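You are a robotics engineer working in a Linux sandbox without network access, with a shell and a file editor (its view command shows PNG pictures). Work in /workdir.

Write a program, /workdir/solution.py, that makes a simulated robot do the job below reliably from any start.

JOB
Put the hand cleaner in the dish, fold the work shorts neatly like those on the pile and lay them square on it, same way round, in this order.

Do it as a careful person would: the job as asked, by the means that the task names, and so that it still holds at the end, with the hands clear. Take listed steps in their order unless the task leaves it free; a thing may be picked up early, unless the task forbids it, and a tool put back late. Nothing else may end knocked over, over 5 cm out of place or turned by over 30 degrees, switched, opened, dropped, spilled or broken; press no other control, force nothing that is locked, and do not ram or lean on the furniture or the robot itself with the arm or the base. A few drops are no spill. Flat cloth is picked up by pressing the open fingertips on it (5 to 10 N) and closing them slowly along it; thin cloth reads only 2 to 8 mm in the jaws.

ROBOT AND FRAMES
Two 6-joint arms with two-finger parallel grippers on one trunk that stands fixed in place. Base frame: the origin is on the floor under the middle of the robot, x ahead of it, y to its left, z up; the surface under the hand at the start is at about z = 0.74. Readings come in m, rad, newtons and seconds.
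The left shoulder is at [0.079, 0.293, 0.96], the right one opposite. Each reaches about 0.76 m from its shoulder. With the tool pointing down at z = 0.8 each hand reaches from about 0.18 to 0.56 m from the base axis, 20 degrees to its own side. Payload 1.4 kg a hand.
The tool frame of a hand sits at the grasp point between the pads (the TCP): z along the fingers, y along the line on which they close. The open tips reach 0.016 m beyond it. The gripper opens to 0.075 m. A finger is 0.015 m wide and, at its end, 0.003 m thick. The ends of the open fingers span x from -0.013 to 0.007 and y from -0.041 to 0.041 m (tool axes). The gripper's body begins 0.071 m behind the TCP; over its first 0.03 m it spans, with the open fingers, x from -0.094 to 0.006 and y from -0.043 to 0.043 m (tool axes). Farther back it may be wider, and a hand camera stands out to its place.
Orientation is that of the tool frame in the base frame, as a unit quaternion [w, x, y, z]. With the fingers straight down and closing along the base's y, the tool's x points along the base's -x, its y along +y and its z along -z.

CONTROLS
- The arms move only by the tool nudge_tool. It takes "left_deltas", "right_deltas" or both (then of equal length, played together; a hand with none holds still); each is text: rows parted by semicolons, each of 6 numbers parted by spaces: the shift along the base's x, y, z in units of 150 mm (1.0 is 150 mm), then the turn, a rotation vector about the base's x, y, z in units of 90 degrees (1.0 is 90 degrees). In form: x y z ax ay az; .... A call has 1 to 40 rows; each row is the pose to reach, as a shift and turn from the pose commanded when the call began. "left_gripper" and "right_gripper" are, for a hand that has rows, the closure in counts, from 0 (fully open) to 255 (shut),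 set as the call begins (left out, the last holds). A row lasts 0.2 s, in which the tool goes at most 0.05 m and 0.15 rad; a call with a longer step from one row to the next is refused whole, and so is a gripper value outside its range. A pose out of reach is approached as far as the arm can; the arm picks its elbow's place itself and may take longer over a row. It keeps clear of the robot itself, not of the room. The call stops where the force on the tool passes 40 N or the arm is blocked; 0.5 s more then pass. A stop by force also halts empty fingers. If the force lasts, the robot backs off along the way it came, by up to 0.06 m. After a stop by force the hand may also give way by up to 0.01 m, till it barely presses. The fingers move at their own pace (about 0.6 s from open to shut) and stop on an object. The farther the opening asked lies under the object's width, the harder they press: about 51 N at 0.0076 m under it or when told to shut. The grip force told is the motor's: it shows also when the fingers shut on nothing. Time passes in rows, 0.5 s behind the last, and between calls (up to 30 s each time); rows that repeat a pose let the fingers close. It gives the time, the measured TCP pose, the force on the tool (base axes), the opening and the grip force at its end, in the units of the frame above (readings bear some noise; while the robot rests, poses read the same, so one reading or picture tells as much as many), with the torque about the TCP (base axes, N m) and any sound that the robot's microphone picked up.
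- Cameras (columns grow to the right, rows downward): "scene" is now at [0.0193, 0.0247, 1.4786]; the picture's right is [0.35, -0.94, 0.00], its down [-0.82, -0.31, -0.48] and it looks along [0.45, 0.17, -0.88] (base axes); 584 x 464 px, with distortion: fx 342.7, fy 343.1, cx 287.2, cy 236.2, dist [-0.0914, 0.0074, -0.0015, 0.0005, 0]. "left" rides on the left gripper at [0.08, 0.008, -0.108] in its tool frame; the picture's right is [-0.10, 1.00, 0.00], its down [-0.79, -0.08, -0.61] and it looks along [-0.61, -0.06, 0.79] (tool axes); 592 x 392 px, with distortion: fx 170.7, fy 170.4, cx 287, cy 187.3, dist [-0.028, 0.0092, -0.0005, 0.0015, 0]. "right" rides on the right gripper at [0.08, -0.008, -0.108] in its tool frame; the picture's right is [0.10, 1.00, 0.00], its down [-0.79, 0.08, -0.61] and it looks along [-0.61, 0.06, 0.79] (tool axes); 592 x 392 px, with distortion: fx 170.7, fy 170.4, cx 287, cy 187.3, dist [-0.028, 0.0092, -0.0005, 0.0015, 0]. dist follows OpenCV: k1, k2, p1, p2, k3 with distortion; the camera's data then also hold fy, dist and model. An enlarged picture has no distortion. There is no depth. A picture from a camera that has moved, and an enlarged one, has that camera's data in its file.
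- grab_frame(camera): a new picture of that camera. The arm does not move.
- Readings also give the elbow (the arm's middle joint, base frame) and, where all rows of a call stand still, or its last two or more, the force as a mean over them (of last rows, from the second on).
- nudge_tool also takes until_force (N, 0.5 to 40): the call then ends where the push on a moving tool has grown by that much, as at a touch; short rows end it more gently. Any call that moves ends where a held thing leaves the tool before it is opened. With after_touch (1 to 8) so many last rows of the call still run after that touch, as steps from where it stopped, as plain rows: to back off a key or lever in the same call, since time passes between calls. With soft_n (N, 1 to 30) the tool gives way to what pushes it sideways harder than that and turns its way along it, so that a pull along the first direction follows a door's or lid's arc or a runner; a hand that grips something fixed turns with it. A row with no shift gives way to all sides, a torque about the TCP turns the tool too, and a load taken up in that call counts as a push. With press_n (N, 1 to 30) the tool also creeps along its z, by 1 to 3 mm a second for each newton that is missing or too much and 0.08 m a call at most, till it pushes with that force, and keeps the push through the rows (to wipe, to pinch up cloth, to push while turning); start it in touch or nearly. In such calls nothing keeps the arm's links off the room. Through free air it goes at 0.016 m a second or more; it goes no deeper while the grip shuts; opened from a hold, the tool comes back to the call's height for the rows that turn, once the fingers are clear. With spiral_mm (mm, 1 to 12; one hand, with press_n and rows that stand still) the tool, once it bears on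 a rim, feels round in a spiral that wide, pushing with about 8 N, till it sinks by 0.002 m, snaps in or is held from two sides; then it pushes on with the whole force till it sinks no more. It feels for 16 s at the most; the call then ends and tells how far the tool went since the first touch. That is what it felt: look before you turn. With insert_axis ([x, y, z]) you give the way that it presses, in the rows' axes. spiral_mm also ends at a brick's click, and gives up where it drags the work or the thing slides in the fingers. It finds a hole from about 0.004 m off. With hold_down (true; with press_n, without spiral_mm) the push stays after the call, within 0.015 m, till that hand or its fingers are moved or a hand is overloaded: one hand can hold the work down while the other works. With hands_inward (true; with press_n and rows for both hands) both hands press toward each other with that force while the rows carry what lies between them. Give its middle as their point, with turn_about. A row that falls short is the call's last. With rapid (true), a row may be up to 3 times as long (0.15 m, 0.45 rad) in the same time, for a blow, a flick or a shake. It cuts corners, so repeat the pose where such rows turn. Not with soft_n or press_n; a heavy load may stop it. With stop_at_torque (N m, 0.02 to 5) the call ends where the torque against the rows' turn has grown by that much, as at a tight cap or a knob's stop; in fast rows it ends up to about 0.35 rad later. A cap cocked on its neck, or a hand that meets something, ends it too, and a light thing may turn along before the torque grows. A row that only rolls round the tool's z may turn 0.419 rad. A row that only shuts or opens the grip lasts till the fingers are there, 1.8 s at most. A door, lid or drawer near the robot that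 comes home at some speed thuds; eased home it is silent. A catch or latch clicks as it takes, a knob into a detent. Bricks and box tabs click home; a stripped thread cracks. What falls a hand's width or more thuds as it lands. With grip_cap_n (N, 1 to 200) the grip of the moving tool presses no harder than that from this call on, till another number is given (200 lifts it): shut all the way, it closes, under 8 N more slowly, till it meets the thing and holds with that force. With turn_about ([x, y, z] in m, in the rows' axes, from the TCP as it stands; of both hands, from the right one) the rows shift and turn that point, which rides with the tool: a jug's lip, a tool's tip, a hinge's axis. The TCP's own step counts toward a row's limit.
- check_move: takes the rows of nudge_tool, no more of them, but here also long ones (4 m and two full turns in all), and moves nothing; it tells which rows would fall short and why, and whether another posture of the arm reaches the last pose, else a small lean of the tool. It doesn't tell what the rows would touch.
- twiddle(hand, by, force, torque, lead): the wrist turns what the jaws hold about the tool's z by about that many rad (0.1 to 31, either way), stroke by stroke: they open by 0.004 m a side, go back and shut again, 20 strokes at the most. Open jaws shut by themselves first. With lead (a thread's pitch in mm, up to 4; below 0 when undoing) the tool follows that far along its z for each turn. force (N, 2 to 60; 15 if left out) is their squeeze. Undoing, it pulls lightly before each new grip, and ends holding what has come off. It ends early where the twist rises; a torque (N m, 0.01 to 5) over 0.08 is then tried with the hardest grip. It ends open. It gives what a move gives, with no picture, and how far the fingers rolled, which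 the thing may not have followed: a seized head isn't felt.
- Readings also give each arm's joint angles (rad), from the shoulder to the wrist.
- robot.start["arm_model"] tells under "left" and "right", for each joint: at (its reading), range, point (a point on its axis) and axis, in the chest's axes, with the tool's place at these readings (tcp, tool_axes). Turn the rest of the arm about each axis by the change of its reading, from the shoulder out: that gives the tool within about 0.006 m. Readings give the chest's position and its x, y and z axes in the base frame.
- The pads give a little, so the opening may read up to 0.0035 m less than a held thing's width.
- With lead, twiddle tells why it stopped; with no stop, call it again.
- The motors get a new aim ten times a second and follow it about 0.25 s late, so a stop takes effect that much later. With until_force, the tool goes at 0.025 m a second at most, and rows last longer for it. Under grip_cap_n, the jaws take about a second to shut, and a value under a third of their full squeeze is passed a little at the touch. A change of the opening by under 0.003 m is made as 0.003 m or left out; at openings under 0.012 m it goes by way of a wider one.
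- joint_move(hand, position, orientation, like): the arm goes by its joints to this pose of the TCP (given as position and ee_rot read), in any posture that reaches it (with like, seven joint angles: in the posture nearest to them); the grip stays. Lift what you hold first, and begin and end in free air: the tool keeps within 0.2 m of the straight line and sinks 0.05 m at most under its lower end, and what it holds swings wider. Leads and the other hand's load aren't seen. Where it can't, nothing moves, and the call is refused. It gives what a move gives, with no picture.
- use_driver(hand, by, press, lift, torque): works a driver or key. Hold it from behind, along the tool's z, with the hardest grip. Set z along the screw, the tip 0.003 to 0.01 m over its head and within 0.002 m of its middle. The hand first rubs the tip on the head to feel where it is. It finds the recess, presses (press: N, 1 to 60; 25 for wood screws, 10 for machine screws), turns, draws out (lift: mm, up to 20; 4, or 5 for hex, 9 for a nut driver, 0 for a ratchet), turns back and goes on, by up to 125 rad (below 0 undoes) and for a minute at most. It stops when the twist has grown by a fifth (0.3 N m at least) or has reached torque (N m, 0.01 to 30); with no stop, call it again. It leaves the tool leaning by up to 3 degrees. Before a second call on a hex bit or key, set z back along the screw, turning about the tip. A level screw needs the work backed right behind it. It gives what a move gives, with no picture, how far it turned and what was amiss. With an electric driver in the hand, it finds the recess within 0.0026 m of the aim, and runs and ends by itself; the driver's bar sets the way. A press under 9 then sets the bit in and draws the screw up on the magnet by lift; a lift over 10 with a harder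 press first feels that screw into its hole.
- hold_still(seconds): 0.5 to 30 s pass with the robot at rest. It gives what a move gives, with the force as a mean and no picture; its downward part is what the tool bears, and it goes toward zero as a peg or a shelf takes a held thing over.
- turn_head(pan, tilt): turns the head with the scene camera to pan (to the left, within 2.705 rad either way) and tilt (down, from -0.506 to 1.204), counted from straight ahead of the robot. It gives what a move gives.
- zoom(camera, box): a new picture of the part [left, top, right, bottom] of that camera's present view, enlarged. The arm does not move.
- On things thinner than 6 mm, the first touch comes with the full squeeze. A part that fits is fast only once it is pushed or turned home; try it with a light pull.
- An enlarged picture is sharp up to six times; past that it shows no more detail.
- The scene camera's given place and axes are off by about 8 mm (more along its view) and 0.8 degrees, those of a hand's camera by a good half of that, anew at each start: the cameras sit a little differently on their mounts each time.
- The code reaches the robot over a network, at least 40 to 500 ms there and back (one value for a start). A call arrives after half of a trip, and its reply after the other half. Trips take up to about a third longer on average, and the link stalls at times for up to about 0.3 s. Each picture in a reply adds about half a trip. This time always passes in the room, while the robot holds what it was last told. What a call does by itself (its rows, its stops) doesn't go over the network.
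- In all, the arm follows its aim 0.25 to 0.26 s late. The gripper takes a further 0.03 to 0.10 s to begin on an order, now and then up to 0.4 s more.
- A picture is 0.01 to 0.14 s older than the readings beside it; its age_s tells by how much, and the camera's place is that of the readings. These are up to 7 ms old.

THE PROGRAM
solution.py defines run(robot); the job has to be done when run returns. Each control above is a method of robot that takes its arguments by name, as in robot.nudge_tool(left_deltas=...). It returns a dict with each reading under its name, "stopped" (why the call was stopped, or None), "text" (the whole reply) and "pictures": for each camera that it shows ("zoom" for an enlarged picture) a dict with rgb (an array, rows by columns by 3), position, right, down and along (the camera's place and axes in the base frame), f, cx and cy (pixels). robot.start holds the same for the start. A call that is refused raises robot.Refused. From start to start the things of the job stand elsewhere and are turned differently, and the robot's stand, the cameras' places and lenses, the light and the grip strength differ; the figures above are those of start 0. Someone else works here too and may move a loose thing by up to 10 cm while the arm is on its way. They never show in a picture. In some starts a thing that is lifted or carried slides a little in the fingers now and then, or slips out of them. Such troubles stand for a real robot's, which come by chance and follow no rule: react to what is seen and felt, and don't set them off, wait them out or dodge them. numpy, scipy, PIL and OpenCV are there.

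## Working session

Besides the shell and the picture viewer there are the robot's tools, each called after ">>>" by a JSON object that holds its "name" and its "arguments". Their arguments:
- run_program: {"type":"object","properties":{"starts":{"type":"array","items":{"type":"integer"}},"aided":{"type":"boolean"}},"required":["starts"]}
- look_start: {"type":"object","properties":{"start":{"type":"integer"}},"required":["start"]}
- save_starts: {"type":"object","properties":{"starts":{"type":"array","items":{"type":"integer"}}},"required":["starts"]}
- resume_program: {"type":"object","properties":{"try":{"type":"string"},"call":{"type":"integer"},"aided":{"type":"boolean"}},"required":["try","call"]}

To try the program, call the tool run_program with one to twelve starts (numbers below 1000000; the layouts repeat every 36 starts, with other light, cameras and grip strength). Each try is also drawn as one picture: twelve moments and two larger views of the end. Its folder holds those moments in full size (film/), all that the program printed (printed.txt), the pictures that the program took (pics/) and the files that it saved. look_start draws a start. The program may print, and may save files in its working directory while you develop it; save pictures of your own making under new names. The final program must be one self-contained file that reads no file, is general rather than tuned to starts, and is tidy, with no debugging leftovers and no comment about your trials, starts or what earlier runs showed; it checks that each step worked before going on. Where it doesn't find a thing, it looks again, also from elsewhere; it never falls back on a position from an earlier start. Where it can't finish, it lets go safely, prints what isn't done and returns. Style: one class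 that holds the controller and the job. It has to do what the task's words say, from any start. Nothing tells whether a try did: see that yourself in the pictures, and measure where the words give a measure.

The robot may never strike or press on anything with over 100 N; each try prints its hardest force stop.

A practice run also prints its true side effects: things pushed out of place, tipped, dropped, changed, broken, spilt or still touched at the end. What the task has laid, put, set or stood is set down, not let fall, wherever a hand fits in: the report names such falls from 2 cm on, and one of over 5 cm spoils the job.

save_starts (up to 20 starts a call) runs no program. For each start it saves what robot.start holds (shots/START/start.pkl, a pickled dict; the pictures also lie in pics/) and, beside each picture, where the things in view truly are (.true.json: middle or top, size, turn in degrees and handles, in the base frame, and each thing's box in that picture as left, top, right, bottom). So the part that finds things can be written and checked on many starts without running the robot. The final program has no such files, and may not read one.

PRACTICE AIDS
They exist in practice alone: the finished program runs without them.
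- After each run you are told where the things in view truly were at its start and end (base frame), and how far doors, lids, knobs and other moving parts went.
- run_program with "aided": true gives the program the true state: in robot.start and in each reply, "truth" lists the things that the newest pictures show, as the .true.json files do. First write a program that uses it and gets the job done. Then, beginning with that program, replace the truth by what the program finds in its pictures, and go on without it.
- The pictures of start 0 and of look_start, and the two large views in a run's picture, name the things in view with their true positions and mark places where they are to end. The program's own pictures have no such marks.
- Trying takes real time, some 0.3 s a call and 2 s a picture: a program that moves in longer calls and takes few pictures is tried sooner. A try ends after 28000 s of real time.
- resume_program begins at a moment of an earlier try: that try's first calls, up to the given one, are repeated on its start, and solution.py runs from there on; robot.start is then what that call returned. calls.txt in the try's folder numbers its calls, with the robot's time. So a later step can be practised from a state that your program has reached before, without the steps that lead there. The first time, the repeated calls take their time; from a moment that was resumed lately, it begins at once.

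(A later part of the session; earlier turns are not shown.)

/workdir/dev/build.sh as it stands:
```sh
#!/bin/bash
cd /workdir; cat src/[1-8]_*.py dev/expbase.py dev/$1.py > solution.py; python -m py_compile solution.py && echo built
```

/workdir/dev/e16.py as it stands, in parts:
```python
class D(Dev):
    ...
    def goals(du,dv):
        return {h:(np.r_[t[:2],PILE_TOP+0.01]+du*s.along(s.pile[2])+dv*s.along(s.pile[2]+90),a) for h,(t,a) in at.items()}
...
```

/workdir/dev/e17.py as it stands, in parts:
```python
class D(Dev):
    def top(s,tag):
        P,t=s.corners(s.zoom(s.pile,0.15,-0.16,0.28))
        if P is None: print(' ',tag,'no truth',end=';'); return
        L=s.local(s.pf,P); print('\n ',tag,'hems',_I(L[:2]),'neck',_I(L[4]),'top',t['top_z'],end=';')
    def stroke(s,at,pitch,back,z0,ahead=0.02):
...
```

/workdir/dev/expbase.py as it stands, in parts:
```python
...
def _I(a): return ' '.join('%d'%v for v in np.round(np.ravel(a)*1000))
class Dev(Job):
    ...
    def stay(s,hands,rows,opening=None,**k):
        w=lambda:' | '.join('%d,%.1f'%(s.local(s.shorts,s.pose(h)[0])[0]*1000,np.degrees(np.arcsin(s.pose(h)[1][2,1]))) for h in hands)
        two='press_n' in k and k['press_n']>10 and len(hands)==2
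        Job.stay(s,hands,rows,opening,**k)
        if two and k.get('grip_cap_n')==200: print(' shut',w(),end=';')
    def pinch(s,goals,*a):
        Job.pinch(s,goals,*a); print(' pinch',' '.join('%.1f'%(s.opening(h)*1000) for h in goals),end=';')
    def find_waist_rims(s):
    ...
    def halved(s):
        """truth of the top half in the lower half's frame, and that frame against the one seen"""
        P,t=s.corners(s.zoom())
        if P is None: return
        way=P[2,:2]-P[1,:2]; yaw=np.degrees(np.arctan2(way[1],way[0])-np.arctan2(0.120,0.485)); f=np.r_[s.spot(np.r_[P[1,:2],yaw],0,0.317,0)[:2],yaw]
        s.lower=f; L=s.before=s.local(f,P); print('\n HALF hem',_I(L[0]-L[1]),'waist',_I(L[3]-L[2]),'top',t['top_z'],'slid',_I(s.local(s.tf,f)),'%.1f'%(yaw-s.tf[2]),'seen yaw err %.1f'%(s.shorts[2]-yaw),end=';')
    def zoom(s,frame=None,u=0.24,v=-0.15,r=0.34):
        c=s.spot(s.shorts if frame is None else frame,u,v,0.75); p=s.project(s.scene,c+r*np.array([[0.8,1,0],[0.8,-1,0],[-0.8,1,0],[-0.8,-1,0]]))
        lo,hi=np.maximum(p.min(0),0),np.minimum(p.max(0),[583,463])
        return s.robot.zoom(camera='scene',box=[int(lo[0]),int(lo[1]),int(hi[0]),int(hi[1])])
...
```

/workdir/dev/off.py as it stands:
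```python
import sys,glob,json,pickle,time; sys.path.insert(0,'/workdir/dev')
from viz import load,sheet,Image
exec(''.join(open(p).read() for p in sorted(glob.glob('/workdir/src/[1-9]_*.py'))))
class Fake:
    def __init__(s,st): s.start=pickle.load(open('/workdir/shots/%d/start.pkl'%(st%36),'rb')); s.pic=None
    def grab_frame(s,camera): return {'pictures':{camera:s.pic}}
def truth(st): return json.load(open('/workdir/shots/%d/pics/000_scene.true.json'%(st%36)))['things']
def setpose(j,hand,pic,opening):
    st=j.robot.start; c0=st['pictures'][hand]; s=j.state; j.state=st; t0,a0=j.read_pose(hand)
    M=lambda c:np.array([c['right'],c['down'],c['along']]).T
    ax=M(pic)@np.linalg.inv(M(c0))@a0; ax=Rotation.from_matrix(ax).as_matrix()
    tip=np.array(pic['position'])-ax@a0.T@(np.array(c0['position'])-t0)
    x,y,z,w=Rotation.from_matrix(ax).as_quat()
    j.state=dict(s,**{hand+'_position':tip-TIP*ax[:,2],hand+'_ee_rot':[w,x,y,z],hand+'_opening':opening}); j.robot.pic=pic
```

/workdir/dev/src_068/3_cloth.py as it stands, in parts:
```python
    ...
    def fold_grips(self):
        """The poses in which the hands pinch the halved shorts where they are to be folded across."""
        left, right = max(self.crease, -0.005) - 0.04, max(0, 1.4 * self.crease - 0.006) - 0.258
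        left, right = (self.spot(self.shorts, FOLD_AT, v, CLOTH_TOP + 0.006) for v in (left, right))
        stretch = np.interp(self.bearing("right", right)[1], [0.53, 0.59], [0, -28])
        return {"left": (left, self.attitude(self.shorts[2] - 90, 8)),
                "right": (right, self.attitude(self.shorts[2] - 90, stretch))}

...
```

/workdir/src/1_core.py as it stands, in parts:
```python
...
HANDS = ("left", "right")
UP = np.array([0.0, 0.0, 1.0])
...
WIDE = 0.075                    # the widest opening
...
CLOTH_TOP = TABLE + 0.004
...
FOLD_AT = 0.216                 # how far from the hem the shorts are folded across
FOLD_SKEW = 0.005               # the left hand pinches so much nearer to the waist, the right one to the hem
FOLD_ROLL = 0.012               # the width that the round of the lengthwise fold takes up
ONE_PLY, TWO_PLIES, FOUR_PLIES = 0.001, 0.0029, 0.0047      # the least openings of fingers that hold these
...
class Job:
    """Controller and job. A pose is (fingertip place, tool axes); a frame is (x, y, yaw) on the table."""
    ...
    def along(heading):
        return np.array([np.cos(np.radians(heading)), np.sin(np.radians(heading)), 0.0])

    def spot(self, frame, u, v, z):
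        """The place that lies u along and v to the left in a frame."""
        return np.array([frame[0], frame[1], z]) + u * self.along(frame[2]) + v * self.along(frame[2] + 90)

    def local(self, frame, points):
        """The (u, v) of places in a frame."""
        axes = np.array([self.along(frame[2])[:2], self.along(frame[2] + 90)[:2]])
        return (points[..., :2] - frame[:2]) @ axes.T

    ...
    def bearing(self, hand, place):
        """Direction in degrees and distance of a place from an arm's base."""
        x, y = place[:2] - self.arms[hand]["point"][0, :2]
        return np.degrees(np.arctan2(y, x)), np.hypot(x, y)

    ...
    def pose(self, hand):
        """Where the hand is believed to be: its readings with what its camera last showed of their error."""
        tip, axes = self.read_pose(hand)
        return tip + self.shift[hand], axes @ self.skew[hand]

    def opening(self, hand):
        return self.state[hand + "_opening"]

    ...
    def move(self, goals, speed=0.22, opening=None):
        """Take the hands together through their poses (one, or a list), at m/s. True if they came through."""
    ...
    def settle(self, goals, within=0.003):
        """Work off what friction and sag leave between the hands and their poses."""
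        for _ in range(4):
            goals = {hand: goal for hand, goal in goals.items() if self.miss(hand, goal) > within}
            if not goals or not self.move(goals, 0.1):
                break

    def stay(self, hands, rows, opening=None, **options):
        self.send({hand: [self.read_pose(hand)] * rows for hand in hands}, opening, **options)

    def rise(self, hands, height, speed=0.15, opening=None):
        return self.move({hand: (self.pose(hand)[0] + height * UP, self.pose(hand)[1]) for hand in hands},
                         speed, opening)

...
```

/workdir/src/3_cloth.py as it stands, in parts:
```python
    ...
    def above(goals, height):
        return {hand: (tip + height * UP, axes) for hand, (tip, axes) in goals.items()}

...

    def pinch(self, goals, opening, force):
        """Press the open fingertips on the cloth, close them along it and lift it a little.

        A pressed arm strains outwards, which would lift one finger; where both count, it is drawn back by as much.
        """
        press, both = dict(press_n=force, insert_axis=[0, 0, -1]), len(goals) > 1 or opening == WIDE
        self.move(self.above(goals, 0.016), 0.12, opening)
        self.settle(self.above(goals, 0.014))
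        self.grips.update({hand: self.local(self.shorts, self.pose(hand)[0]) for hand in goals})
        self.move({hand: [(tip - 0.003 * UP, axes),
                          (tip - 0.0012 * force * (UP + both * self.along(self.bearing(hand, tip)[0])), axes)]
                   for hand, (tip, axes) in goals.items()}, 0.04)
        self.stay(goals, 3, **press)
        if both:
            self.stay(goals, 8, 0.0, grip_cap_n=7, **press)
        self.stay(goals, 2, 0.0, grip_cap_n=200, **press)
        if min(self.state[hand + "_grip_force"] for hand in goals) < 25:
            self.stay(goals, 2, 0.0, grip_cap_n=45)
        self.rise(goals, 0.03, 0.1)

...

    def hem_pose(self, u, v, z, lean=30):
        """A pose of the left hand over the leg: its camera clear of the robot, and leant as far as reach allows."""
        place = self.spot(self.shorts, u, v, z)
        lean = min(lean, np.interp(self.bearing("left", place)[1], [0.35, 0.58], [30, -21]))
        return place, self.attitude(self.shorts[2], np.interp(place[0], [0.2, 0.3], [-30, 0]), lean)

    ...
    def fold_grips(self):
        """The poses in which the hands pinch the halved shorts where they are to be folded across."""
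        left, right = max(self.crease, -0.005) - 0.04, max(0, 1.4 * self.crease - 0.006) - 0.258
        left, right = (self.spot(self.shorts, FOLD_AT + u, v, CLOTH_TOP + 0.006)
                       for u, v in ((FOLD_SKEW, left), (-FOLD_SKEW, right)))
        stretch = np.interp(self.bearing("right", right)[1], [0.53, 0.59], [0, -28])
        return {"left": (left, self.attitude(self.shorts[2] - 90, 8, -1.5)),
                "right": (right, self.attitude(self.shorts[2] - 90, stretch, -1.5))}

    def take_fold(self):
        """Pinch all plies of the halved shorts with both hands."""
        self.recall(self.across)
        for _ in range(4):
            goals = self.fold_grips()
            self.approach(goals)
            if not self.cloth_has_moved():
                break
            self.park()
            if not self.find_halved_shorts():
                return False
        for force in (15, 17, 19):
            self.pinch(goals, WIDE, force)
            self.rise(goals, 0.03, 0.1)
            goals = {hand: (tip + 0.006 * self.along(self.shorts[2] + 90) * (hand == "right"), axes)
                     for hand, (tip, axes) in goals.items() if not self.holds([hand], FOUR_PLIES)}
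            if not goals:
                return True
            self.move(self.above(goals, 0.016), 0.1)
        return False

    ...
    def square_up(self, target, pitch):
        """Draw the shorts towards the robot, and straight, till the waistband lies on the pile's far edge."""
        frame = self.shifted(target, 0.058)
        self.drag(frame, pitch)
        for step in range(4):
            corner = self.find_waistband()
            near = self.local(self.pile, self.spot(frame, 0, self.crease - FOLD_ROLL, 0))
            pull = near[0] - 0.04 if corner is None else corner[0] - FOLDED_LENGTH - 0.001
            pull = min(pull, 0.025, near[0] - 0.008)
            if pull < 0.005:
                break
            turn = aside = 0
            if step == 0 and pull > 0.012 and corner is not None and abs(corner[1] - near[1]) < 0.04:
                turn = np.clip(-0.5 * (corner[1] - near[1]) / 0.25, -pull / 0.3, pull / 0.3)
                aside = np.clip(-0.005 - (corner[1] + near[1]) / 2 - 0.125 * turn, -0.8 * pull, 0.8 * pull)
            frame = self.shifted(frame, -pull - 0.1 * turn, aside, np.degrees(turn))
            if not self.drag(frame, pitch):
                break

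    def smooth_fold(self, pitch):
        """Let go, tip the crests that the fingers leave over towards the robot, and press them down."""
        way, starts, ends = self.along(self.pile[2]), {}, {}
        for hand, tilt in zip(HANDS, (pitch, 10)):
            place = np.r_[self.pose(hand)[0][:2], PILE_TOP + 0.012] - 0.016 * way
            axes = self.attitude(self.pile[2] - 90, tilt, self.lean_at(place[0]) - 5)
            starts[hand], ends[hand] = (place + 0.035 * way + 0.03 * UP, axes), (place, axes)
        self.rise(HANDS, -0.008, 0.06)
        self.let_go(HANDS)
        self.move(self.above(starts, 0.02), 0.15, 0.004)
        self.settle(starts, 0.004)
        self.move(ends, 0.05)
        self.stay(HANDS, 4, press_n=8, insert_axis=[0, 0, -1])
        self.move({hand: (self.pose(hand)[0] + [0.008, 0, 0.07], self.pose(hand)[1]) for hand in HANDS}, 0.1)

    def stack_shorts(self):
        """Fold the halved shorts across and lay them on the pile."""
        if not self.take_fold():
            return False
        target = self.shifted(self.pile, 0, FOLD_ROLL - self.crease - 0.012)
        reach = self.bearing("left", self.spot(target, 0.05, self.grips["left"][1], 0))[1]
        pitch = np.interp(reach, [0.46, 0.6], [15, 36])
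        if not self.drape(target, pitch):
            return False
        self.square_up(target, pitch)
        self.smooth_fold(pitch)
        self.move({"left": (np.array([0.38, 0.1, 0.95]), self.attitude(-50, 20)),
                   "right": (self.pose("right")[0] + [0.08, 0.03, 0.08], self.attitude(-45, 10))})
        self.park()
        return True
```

>>> {"name": "run_program", "arguments": {"starts": [17,3,21,24,20,4,5,26], "aided": true}}

```text
start 17: the program ran to its end; ended at 153 s after 106 calls; force stops 0; side effects: none; picture: runs/090_start17/film.png
truly, at the start (base frame, m): hand cleaner middle [0.374, -0.354, 0.798], turned -91.0 degrees; dish top [0.623, -0.23, 0.744], turned -93.0 degrees; blue work shorts middle [0.468, 0.14, 0.743], its own corners (two of the hem, then the upper outer ends) [[0.214, 0.444, 0.746], [0.247, -0.189, 0.746], [0.72, -0.046, 0.747], [0.699, 0.347, 0.751]], the middle of its top edge [0.71, 0.152, 0.742], 100% lying open; folded blue shorts middle [0.378, -0.398, 0.764], turned -90.0 degrees; folded blue shorts middle [0.358, -0.4, 0.748], turned -92.0 degrees
truly, at the end (base frame, m): hand cleaner middle [0.62, -0.231, 0.77], turned -50.0 degrees; dish top [0.623, -0.23, 0.744], turned -93.0 degrees; blue work shorts middle [0.369, -0.371, 0.781], its own corners (two of the hem, then the upper outer ends) [[0.451, -0.544, 0.77], [0.477, -0.524, 0.772], [0.523, -0.423, 0.773], [0.514, -0.416, 0.79]], the middle of its top edge [0.505, -0.231, 0.79], 31% lying open; folded blue shorts middle [0.377, -0.398, 0.764], turned -90.0 degrees; folded blue shorts middle [0.358, -0.4, 0.748], turned -92.0 degrees
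layout 17 jar True; [jar 26] pinch 3.5; rim 201 rim 185
 HALF hem 7 -10 waist 1 3 top 0.766 slid -8 0 1.0 seen yaw err -0.2; crease 7; [half 59] shut 220,1.9 | 217,2.7; pinch 7.0 8.8; drawn 34 -32 -37; [held 73] [draped 83] band 294 -8 at 59 -42 57 -265; band 275 5 at 38 -37 38 -259; [square 94] !95 lB; RESULT hems 212 -304 / 238 -284 waists 275 -176 / 284 -183 neck 266 9 top 0.803 m 219 dif 101
Done.

start 3: the program ran to its end; ended at 176 s after 102 calls; force stops 0; side effects: none; picture: runs/090_start3/film.png
truly, at the start (base frame, m): hand cleaner middle [0.367, -0.229, 0.798], turned -87.0 degrees; dish top [0.697, -0.221, 0.744], turned -113.0 degrees; blue work shorts middle [0.468, 0.24, 0.743], its own corners (two of the hem, then the upper outer ends) [[0.214, 0.544, 0.746], [0.247, -0.089, 0.746], [0.72, 0.054, 0.747], [0.699, 0.447, 0.751]], the middle of its top edge [0.71, 0.252, 0.742], 100% lying open; folded blue shorts middle [0.373, -0.272, 0.764], turned -86.0 degrees; folded blue shorts middle [0.355, -0.273, 0.748], turned -88.0 degrees
truly, at the end (base frame, m): hand cleaner middle [0.695, -0.223, 0.77], turned -69.0 degrees; dish top [0.697, -0.221, 0.744], turned -113.0 degrees; blue work shorts middle [0.363, -0.258, 0.781], its own corners (two of the hem, then the upper outer ends) [[0.447, -0.428, 0.761], [0.459, -0.432, 0.774], [0.512, -0.306, 0.773], [0.5, -0.309, 0.79]], the middle of its top edge [0.495, -0.119, 0.793], 30% lying open; folded blue shorts middle [0.373, -0.272, 0.764], turned -86.0 degrees
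layout 3 jar True; [jar 27] pinch 3.5; rim 205 rim 189
 HALF hem 1 0 waist -2 2 top 0.766 slid -3 1 0.9 seen yaw err 0.2; crease 4; [half 57] shut 220,1.6 | 221,2.4; pinch 7.8 8.3; drawn 27 -35 -37; [held 68] [draped 78] band 297 -19 at 57 -41 57 -266; band 277 -14 at 33 -32 35 -257; [square 90] RESULT hems 202 -319 / 214 -324 waists 263 -204 / 275 -202 neck 271 -14 top 0.803 m 212 dif 122
Done.

start 21: the program ran to its end; ended at 179 s after 110 calls; force stops 3, the hardest at 42 N; side effects: work shorts is still touched; picture: runs/090_start21/film.png
truly, at the start (base frame, m): hand cleaner middle [0.312, -0.282, 0.798], turned -88.0 degrees; dish top [0.544, -0.154, 0.744], turned -107.0 degrees; blue work shorts middle [0.418, 0.19, 0.743], its own corners (two of the hem, then the upper outer ends) [[0.164, 0.494, 0.746], [0.197, -0.139, 0.746], [0.67, 0.004, 0.747], [0.649, 0.397, 0.751]], the middle of its top edge [0.66, 0.202, 0.742], 100% lying open; folded blue shorts middle [0.318, -0.326, 0.764], turned -87.0 degrees; folded blue shorts middle [0.299, -0.328, 0.748], turned -90.0 degrees; dish middle [0.544, -0.154, 0.75], turned -107.0 degrees
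truly, at the end (base frame, m): hand cleaner middle [0.545, -0.149, 0.77], turned -34.0 degrees; dish top [0.544, -0.154, 0.744], turned -107.0 degrees; blue work shorts middle [0.449, -0.023, 0.953], its own corners (two of the hem, then the upper outer ends) [[0.434, -0.179, 0.868], [0.455, -0.199, 0.871], [0.478, -0.086, 0.814], [0.52, -0.086, 0.853]], the middle of its top edge [0.473, 0.093, 0.824], 10% lying open; dish middle [0.544, -0.154, 0.75], turned -107.0 degrees; folded blue shorts middle [0.318, -0.326, 0.764], turned -87.0 degrees; folded blue shorts middle [0.299, -0.328, 0.748], turned -90.0 degrees
layout 21 jar True; [jar 25] pinch 3.4; rim 209 rim 190
 HALF hem 7 18 waist -6 8 top 0.769 slid -10 -2 1.3 seen yaw err -1.0; crease 2; [half 55] shut 224,2.2 | 215,1.4; pinch 8.1 8.4; drawn 28 -43 -50; [held 66] [draped 76] band 283 13 at 58 -42 57 -262; band 279 9 at 52 -40 51 -263; band 273 -77 at 45 -41 42 -263; [square 93] !96 stopped in row 1 (left hand): the arm was blocked (arm near the robot's body); the commanded pose is now the measured on; !104 stopped in row 3 (left hand): the force on the tool passed its limit at 41 N (the readings are from after the stop); the; !106 stopped in row 8 (left hand): the force on the tool passed its limit at 42 N (the readings are from after the stop); the; !108 stopped in row 7 (left hand): the force on the tool passed its limit at 41 N (the readings are from after the stop); the; RESULT hems 250 -19 / 269 -42 waists 331 65 / 287 68 neck 289 247 top 1.075 m 234 dif 109
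Done.

start 24: the program ran to its end; ended at 173 s after 107 calls; force stops 0; side effects: none; picture: runs/090_start24/film.png
truly, at the start (base frame, m): hand cleaner middle [0.425, -0.244, 0.798], turned -89.0 degrees; dish top [0.691, -0.246, 0.744], turned -118.0 degrees; blue work shorts middle [0.518, 0.24, 0.743], its own corners (two of the hem, then the upper outer ends) [[0.264, 0.544, 0.746], [0.297, -0.089, 0.746], [0.77, 0.054, 0.747], [0.749, 0.446, 0.751]], the middle of its top edge [0.76, 0.252, 0.742], 100% lying open; folded blue shorts middle [0.43, -0.287, 0.764], turned -87.0 degrees; folded blue shorts middle [0.411, -0.289, 0.748], turned -90.0 degrees
truly, at the end (base frame, m): hand cleaner middle [0.687, -0.249, 0.77], turned -89.0 degrees; dish top [0.691, -0.246, 0.744], turned -118.0 degrees; blue work shorts middle [0.415, -0.274, 0.781], its own corners (two of the hem, then the upper outer ends) [[0.485, -0.445, 0.768], [0.514, -0.442, 0.771], [0.559, -0.328, 0.775], [0.551, -0.318, 0.798]], the middle of its top edge [0.542, -0.131, 0.783], 31% lying open; folded blue shorts middle [0.43, -0.287, 0.764], turned -87.0 degrees
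layout 24 jar True; [jar 26] pinch 4.2; rim 205 rim 190
 HALF hem 1 0 waist -2 3 top 0.766 slid -3 1 0.9 seen yaw err -0.4; crease 4; [half 58] shut 221,2.0 | 220,2.6; pinch 8.0 8.6; drawn 37 -31 -26; [held 71] [draped 81] band 297 -36 at 61 -43 57 -266; band 266 -13 at 28 -29 40 -252; [square 95] RESULT hems 186 -319 / 215 -317 waists 258 -195 / 266 -206 neck 259 -8 top 0.799 m 217 dif 111
Done.

start 20: the program ran to its end; ended at 165 s after 104 calls; force stops 0; side effects: none; picture: runs/090_start20/film.png
truly, at the start (base frame, m): hand cleaner middle [0.306, -0.284, 0.798], turned -89.0 degrees; dish top [0.612, -0.126, 0.744], turned -100.0 degrees; blue work shorts middle [0.418, 0.24, 0.743], its own corners (two of the hem, then the upper outer ends) [[0.164, 0.544, 0.746], [0.197, -0.089, 0.746], [0.67, 0.054, 0.747], [0.649, 0.447, 0.751]], the middle of its top edge [0.66, 0.252, 0.742], 100% lying open; folded blue shorts middle [0.311, -0.328, 0.764], turned -88.0 degrees; folded blue shorts middle [0.291, -0.331, 0.748], turned -91.0 degrees; dish middle [0.612, -0.126, 0.75], turned -100.0 degrees
truly, at the end (base frame, m): hand cleaner middle [0.609, -0.131, 0.77], turned -21.0 degrees; dish top [0.612, -0.126, 0.744], turned -100.0 degrees; blue work shorts middle [0.286, -0.309, 0.782], its own corners (two of the hem, then the upper outer ends) [[0.317, -0.495, 0.75], [0.327, -0.513, 0.765], [0.428, -0.379, 0.778], [0.433, -0.347, 0.792]], the middle of its top edge [0.437, -0.181, 0.774], 31% lying open
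layout 20 jar True; [jar 25] pinch 3.7; rim 212 rim 194
 HALF hem 3 9 waist -1 13 top 0.765 slid -6 -1 1.2 seen yaw err -1.2; crease 0; [half 53] shut 224,2.6 | 219,1.2; pinch 10.9 8.7; drawn 31 -48 -57; [held 64] [draped 74] band 292 -27 at 62 -43 57 -225; !93 lB; [square 93] RESULT hems 139 -325 / 149 -343 waists 260 -181 / 254 -213 neck 270 -15 top 0.818 m 190 dif 130
Done.

start 4: the program ran to its end; ended at 172 s after 107 calls; force stops 0; side effects: none; picture: runs/090_start4/film.png
truly, at the start (base frame, m): hand cleaner middle [0.424, -0.208, 0.798], turned -90.0 degrees; dish top [0.695, -0.129, 0.744], turned -79.0 degrees; blue work shorts middle [0.515, 0.355, 0.743], its own corners (two of the hem, then the upper outer ends) [[0.259, 0.657, 0.746], [0.297, 0.024, 0.746], [0.768, 0.171, 0.747], [0.744, 0.563, 0.751]], the middle of its top edge [0.757, 0.369, 0.742], 100% lying open; folded blue shorts middle [0.428, -0.252, 0.764], turned -89.0 degrees; folded blue shorts middle [0.409, -0.255, 0.748], turned -92.0 degrees; dish middle [0.695, -0.129, 0.75], turned -79.0 degrees
truly, at the end (base frame, m): hand cleaner middle [0.696, -0.126, 0.77], turned -88.0 degrees; dish top [0.695, -0.129, 0.744], turned -79.0 degrees; blue work shorts middle [0.422, -0.234, 0.781], its own corners (two of the hem, then the upper outer ends) [[0.503, -0.405, 0.761], [0.516, -0.406, 0.773], [0.568, -0.284, 0.773], [0.554, -0.288, 0.796]], the middle of its top edge [0.552, -0.098, 0.793], 30% lying open; folded blue shorts middle [0.428, -0.252, 0.764], turned -89.0 degrees
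layout 4 jar True; [jar 26] pinch 3.7; rim 208 rim 189
 HALF hem 4 2 waist -2 3 top 0.769 slid -5 5 0.7 seen yaw err 0.1; crease 0; [half 60] shut 218,1.5 | 220,3.6; pinch 7.8 8.9; drawn 35 -30 -42; [held 71] [draped 81] band 291 -14 at 56 -42 62 -264; band 279 -12 at 43 -34 44 -258; band 273 -12 at 36 -32 36 -256; [square 95] RESULT hems 211 -312 / 224 -314 waists 264 -196 / 278 -192 neck 266 -6 top 0.805 m 215 dif 121
Done.

start 5: the program ran to its end; ended at 143 s after 107 calls; force stops 0; side effects: none; picture: runs/090_start5/film.png
truly, at the start (base frame, m): hand cleaner middle [0.306, -0.27, 0.798], turned -90.0 degrees; dish top [0.568, -0.177, 0.744], turned -89.0 degrees; blue work shorts middle [0.46, 0.252, 0.743], its own corners (two of the hem, then the upper outer ends) [[0.182, 0.534, 0.747], [0.267, -0.095, 0.746], [0.726, 0.088, 0.747], [0.673, 0.477, 0.751]], the middle of its top edge [0.7, 0.284, 0.742], 100% lying open; folded blue shorts middle [0.31, -0.314, 0.764], turned -89.0 degrees; folded blue shorts middle [0.29, -0.317, 0.748], turned -92.0 degrees; dish middle [0.568, -0.177, 0.75], turned -89.0 degrees
truly, at the end (base frame, m): hand cleaner middle [0.566, -0.177, 0.77], turned -31.0 degrees; dish top [0.568, -0.177, 0.744], turned -89.0 degrees; blue work shorts middle [0.293, -0.302, 0.781], its own corners (two of the hem, then the upper outer ends) [[0.367, -0.47, 0.766], [0.387, -0.47, 0.776], [0.444, -0.357, 0.777], [0.438, -0.346, 0.797]], the middle of its top edge [0.434, -0.16, 0.784], 31% lying open; folded blue shorts middle [0.31, -0.314, 0.764], turned -89.0 degrees
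layout 5 jar True; [jar 28] pinch 3.9; rim 201 rim 191
 HALF hem 6 3 waist 0 9 top 0.766 slid -3 -1 0.9 seen yaw err -0.1; crease 3; [half 57] shut 220,1.5 | 218,2.4; pinch 8.1 8.7; drawn 27 -34 -42; [held 70] [draped 80] band 287 -10 at 61 -41 57 -265; band 271 -6 at 44 -35 41 -258; [square 95] RESULT hems 193 -315 / 213 -315 waists 266 -192 / 272 -203 neck 266 -6 top 0.803 m 213 dif 112
Done.

start 26: the program ran to its end; ended at 148 s after 115 calls; force stops 0; side effects: none; picture: runs/090_start26/film.png
truly, at the start (base frame, m): hand cleaner middle [0.372, -0.281, 0.798], turned -93.0 degrees; dish top [0.62, -0.234, 0.744], turned -112.0 degrees; blue work shorts middle [0.468, 0.19, 0.743], its own corners (two of the hem, then the upper outer ends) [[0.214, 0.494, 0.746], [0.247, -0.139, 0.746], [0.72, 0.004, 0.747], [0.699, 0.397, 0.751]], the middle of its top edge [0.71, 0.202, 0.742], 100% lying open; folded blue shorts middle [0.374, -0.325, 0.764], turned -91.0 degrees; folded blue shorts middle [0.354, -0.325, 0.748], turned -94.0 degrees; dish middle [0.62, -0.234, 0.75], turned -112.0 degrees
truly, at the end (base frame, m): hand cleaner middle [0.62, -0.235, 0.77], turned -65.0 degrees; dish top [0.62, -0.234, 0.744], turned -112.0 degrees; blue work shorts middle [0.358, -0.309, 0.781], its own corners (two of the hem, then the upper outer ends) [[0.369, -0.497, 0.743], [0.391, -0.507, 0.759], [0.514, -0.371, 0.776], [0.498, -0.363, 0.79]], the middle of its top edge [0.514, -0.179, 0.793], 32% lying open; folded blue shorts middle [0.374, -0.325, 0.764], turned -91.0 degrees
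layout 26 jar True; [jar 26] pinch 3.4; rim 200 rim 188
 HALF hem 3 0 waist -1 7 top 0.767 slid -7 2 1.2 seen yaw err -1.3; crease 4; [half 60] shut 221,1.7 | 219,2.7; pinch 8.1 9.5; drawn 41 -31 -28; [held 74] [draped 84] band 300 -31 at 57 -44 58 -247; !102 stopped in row 1 (left hand): the arm was blocked; the commanded pose is now the measured one; [square 102] RESULT hems 137 -330 / 159 -340 waists 264 -194 / 280 -202 neck 276 -10 top 0.803 m 182 dif 138
Done.
```

```bash
cd /workdir/dev; python res.py 090 -1: 4 0.75; cp ../pics/a.png ../pics/b.png; sed -n '86,110p' ../runs/090_start21/calls.txt | cut -c1-230; ls ../runs/090_start21/film
```

```text
86 148.4 s nudge_tool
87 148.8 s check_move
88 149.2 s grab_frame
89 149.7 s check_move
90 150.1 s check_move
91 151.3 s nudge_tool
92 151.6 s check_move
93 152.0 s grab_frame
94 153.3 s nudge_tool
95 154.8 s nudge_tool
96 155.8 s nudge_tool
97 157.1 s nudge_tool
98 158.4 s nudge_tool
99 159.5 s nudge_tool
100 161.3 s nudge_tool
101 163.0 s nudge_tool
102 164.8 s nudge_tool
103 167.7 s nudge_tool
104 169.2 s nudge_tool
105 170.8 s nudge_tool
106 173.3 s nudge_tool
107 174.8 s nudge_tool
108 177.1 s nudge_tool
109 178.6 s nudge_tool
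110 178.9 s zoom
00_0s.png
01_11s.png
02_29s.png
03_40s.png
04_60s.png
05_80s.png
06_93s.png
07_104s.png
08_125s.png
09_140s.png
10_152s.png
11_179s.png
```

View /workdir/runs/090_start21/film.png

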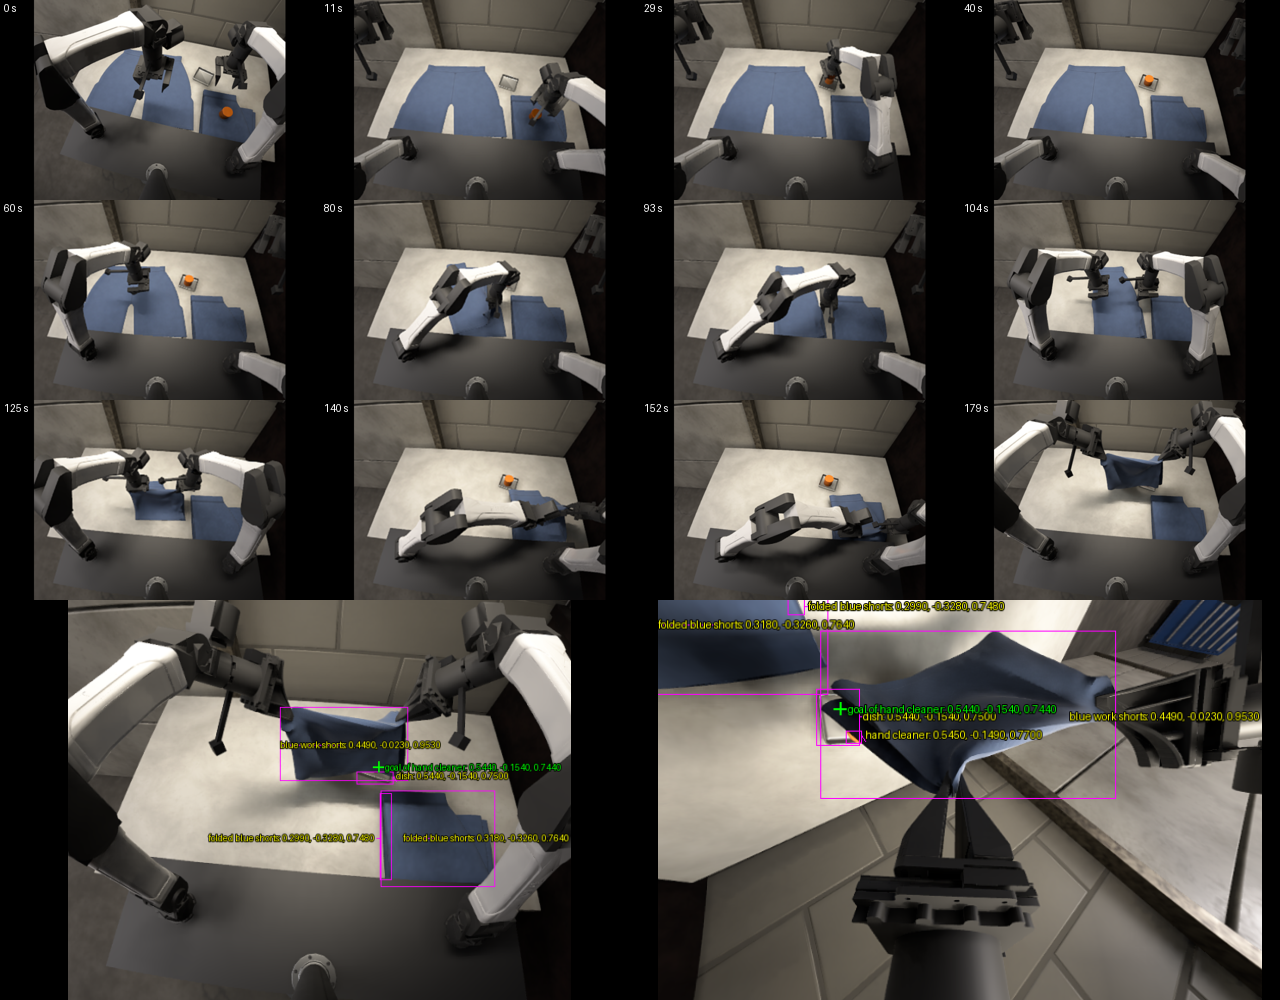

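View /workdir/pics/b.png

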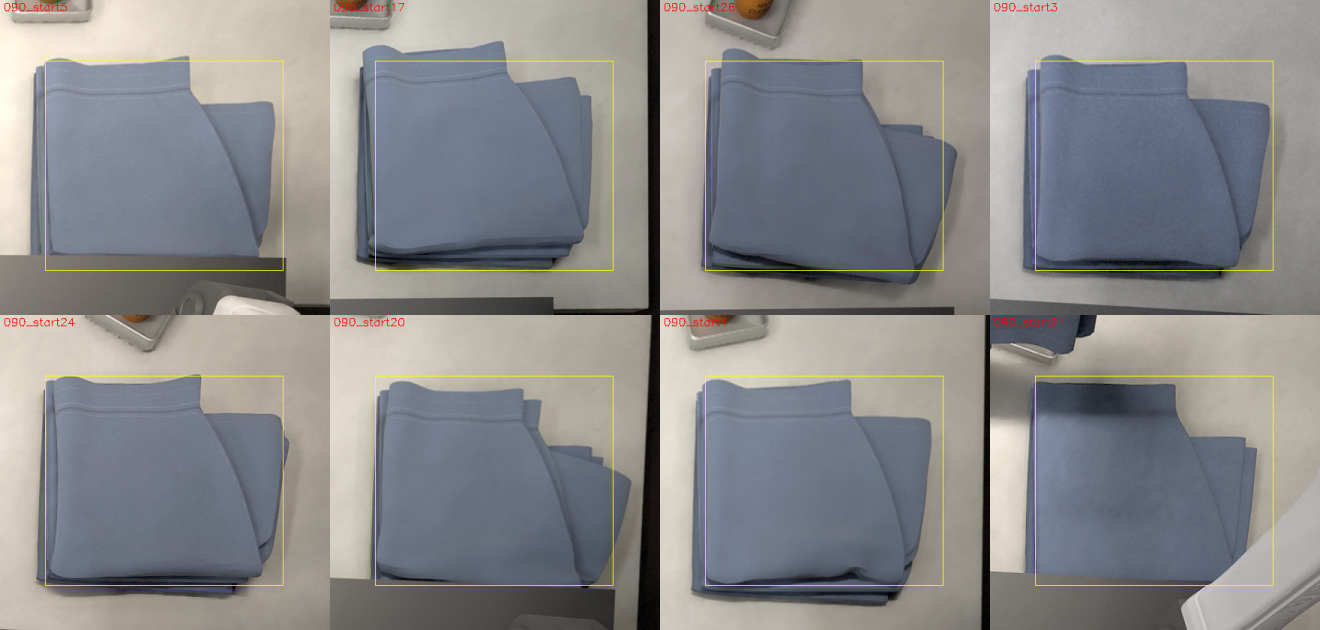

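```bash
cd /workdir/dev; cat > p4.py <<'E'
import sys,glob
import cv2,numpy as np
ims=[]
for d in ('069','070'):
    ps=sorted(glob.glob('/workdir/runs/%s*/pics/*zoom.png'%d)); row=[]
    for k,(x,y) in ((2,(0.3,0.25)),(3,(0.55,0.25)),(4,(0.7,0.2))):
        im=cv2.imread(ps[k]); h,w=im.shape[:2]; r=int(0.2*w); X,Y=int(x*w),max(int(y*h),int(.75*r))
        im=im[Y-int(.75*r):Y+int(.75*r),X-r:X+r]; im=cv2.resize(im,(440,330),interpolation=cv2.INTER_AREA); row.append((255*(im/255.)**0.7).astype(np.uint8))
    ims.append(np.hstack(row))
cv2.imwrite('/workdir/pics/a.png',np.vstack(ims))
E
python p4.py
```

```text
(no output)
```

View /workdir/pics/a.png

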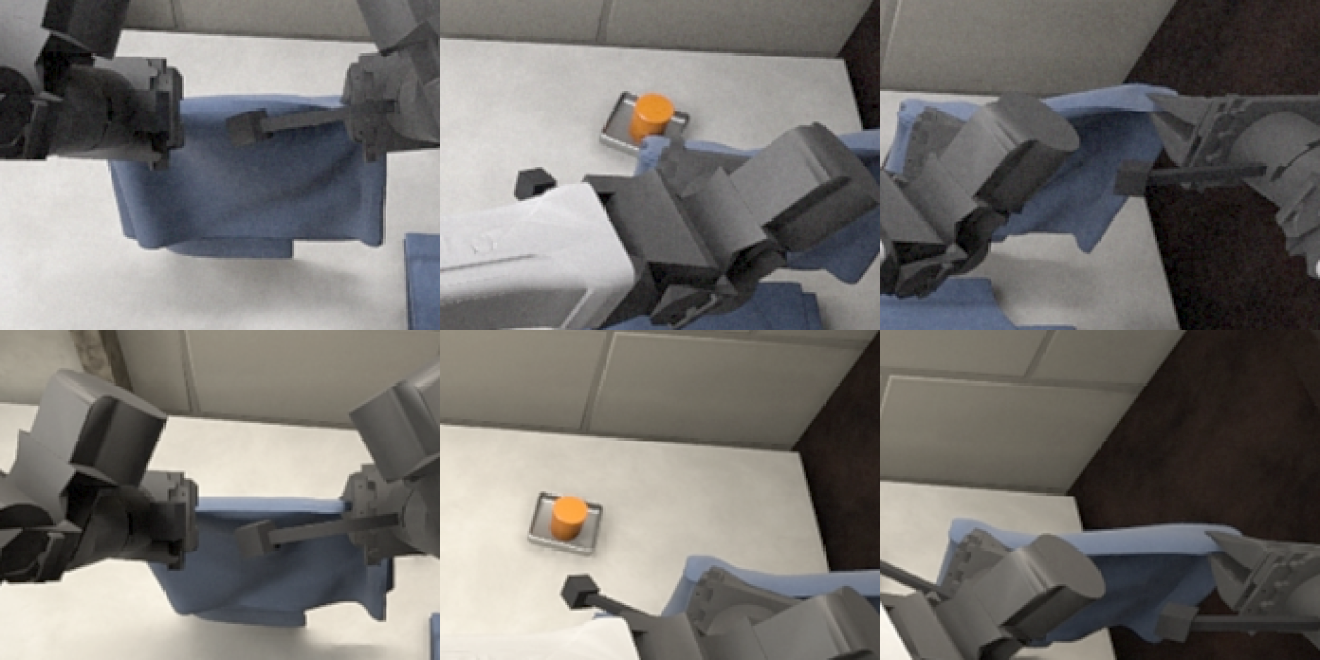

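```bash
cd /workdir; python - <<'E'
p='src/3_cloth.py'; s=open(p).read()
def rep(a,b):
    global s
    assert s.count(a)==1,(a,s.count(a)); s=s.replace(a,b)
old=s[s.index('    def pinch(self'):s.index('    def hem_pose(self')]
new='''    def pinch(self, goals, opening, force, even=False):
        """Press the open fingertips on the cloth, close them along it and lift it a little.

        A pressed arm strains outwards. For an even draw from both sides it is held back, and the fingers go slowly.
        """
        press = dict(press_n=force, insert_axis=[0, 0, -1])
        self.move(self.above(goals, 0.016), 0.12, opening)
        self.settle(self.above(goals, 0.014))
        self.grips.update({hand: self.local(self.shorts, self.pose(hand)[0]) for hand in goals})
        self.move({hand: [(tip - 0.003 * UP, axes),
                          (tip - 0.0012 * force * (UP + even * self.along(self.bearing(hand, tip)[0])), axes)]
                   for hand, (tip, axes) in goals.items()}, 0.04)
        self.stay(goals, 3, **press)
        if even:
            self.stay(goals, 8, 0.0, grip_cap_n=7, **press)
        self.stay(goals, 2, 0.0, grip_cap_n=200, **press)
        if min(self.state[hand + "_grip_force"] for hand in goals) < 25:
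            self.stay(goals, 2, 0.0, grip_cap_n=45)
        self.rise(goals, 0.03, 0.1)

    def holds(self, hands, least=ONE_PLY):
        return all(self.opening(hand) > least for hand in hands)

    def let_go(self, hands):
        """Open the fingers a little, draw them out of the cloth lengthwise and lift them. True if they came clear."""
        self.stay(hands, 2, 0.028)
        poses = {hand: self.pose(hand) for hand in hands}
        for ahead in (0, 0.015, 0.035):
            self.move({hand: [(tip - 0.045 * axes[:, 2] + rise, axes) for rise in ([ahead, 0, 0], [0.04, 0, 0.04])]
                       for hand, (tip, axes) in poses.items()}, 0.12)
            if all(self.pose(hand)[0][2] > tip[2] + 0.045 for hand, (tip, _) in poses.items()):
                return True
        return False

'''
rep(old,new)
rep('''        left, right = (self.spot(self.shorts, FOLD_AT + u, v, CLOTH_TOP + 0.006)
                       for u, v in ((FOLD_SKEW, left), (-FOLD_SKEW, right)))
''','''        left, right = (self.spot(self.shorts, FOLD_AT, v, CLOTH_TOP + 0.006) for v in (left, right))
''')
rep('''        for force in (15, 17, 19):
            self.pinch(goals, WIDE, force)''','''        for opening, force in ((0.058, 15), (0.066, 17), (WIDE, 19)):
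            self.pinch(goals, opening, force, even=True)''')
rep('''        self.let_go(HANDS)
        self.move(self.above(starts, 0.02), 0.15, 0.004)''','''        if not self.let_go(HANDS):
            return
        self.move(self.above(starts, 0.02), 0.15, 0.004)''')
rep('aside = np.clip(-0.005 - (corner[1]','aside = np.clip(-(corner[1]')
rep('FOLD_ROLL - self.crease - 0.012)','FOLD_ROLL - self.crease - 0.006)')
open(p,'w').write(s)
p='src/1_core.py'; s=open(p).read()
rep('''FOLD_SKEW = 0.005               # the left hand pinches so much nearer to the waist, the right one to the hem
''','')
open(p,'w').write(s)
p='dev/expbase.py'; s=open(p).read()
rep('''    def pinch(s,goals,*a):
        Job.pinch(s,goals,*a);''','''    def pinch(s,goals,*a,**k):
        Job.pinch(s,goals,*a,**k);''')
rep("""        if two and k.get('grip_cap_n')==200: print(' shut',w(),end=';')""","")
rep("""'top',t['top_z'],'slid',_I(s.local(s.tf,f)),'%.1f'%(yaw-s.tf[2]),'seen yaw err %.1f'%(s.shorts[2]-yaw),end=';')""","""'top',t['top_z'],end=';')""")
open(p,'w').write(s)
E
dev/build.sh f1
```

```text
built
```

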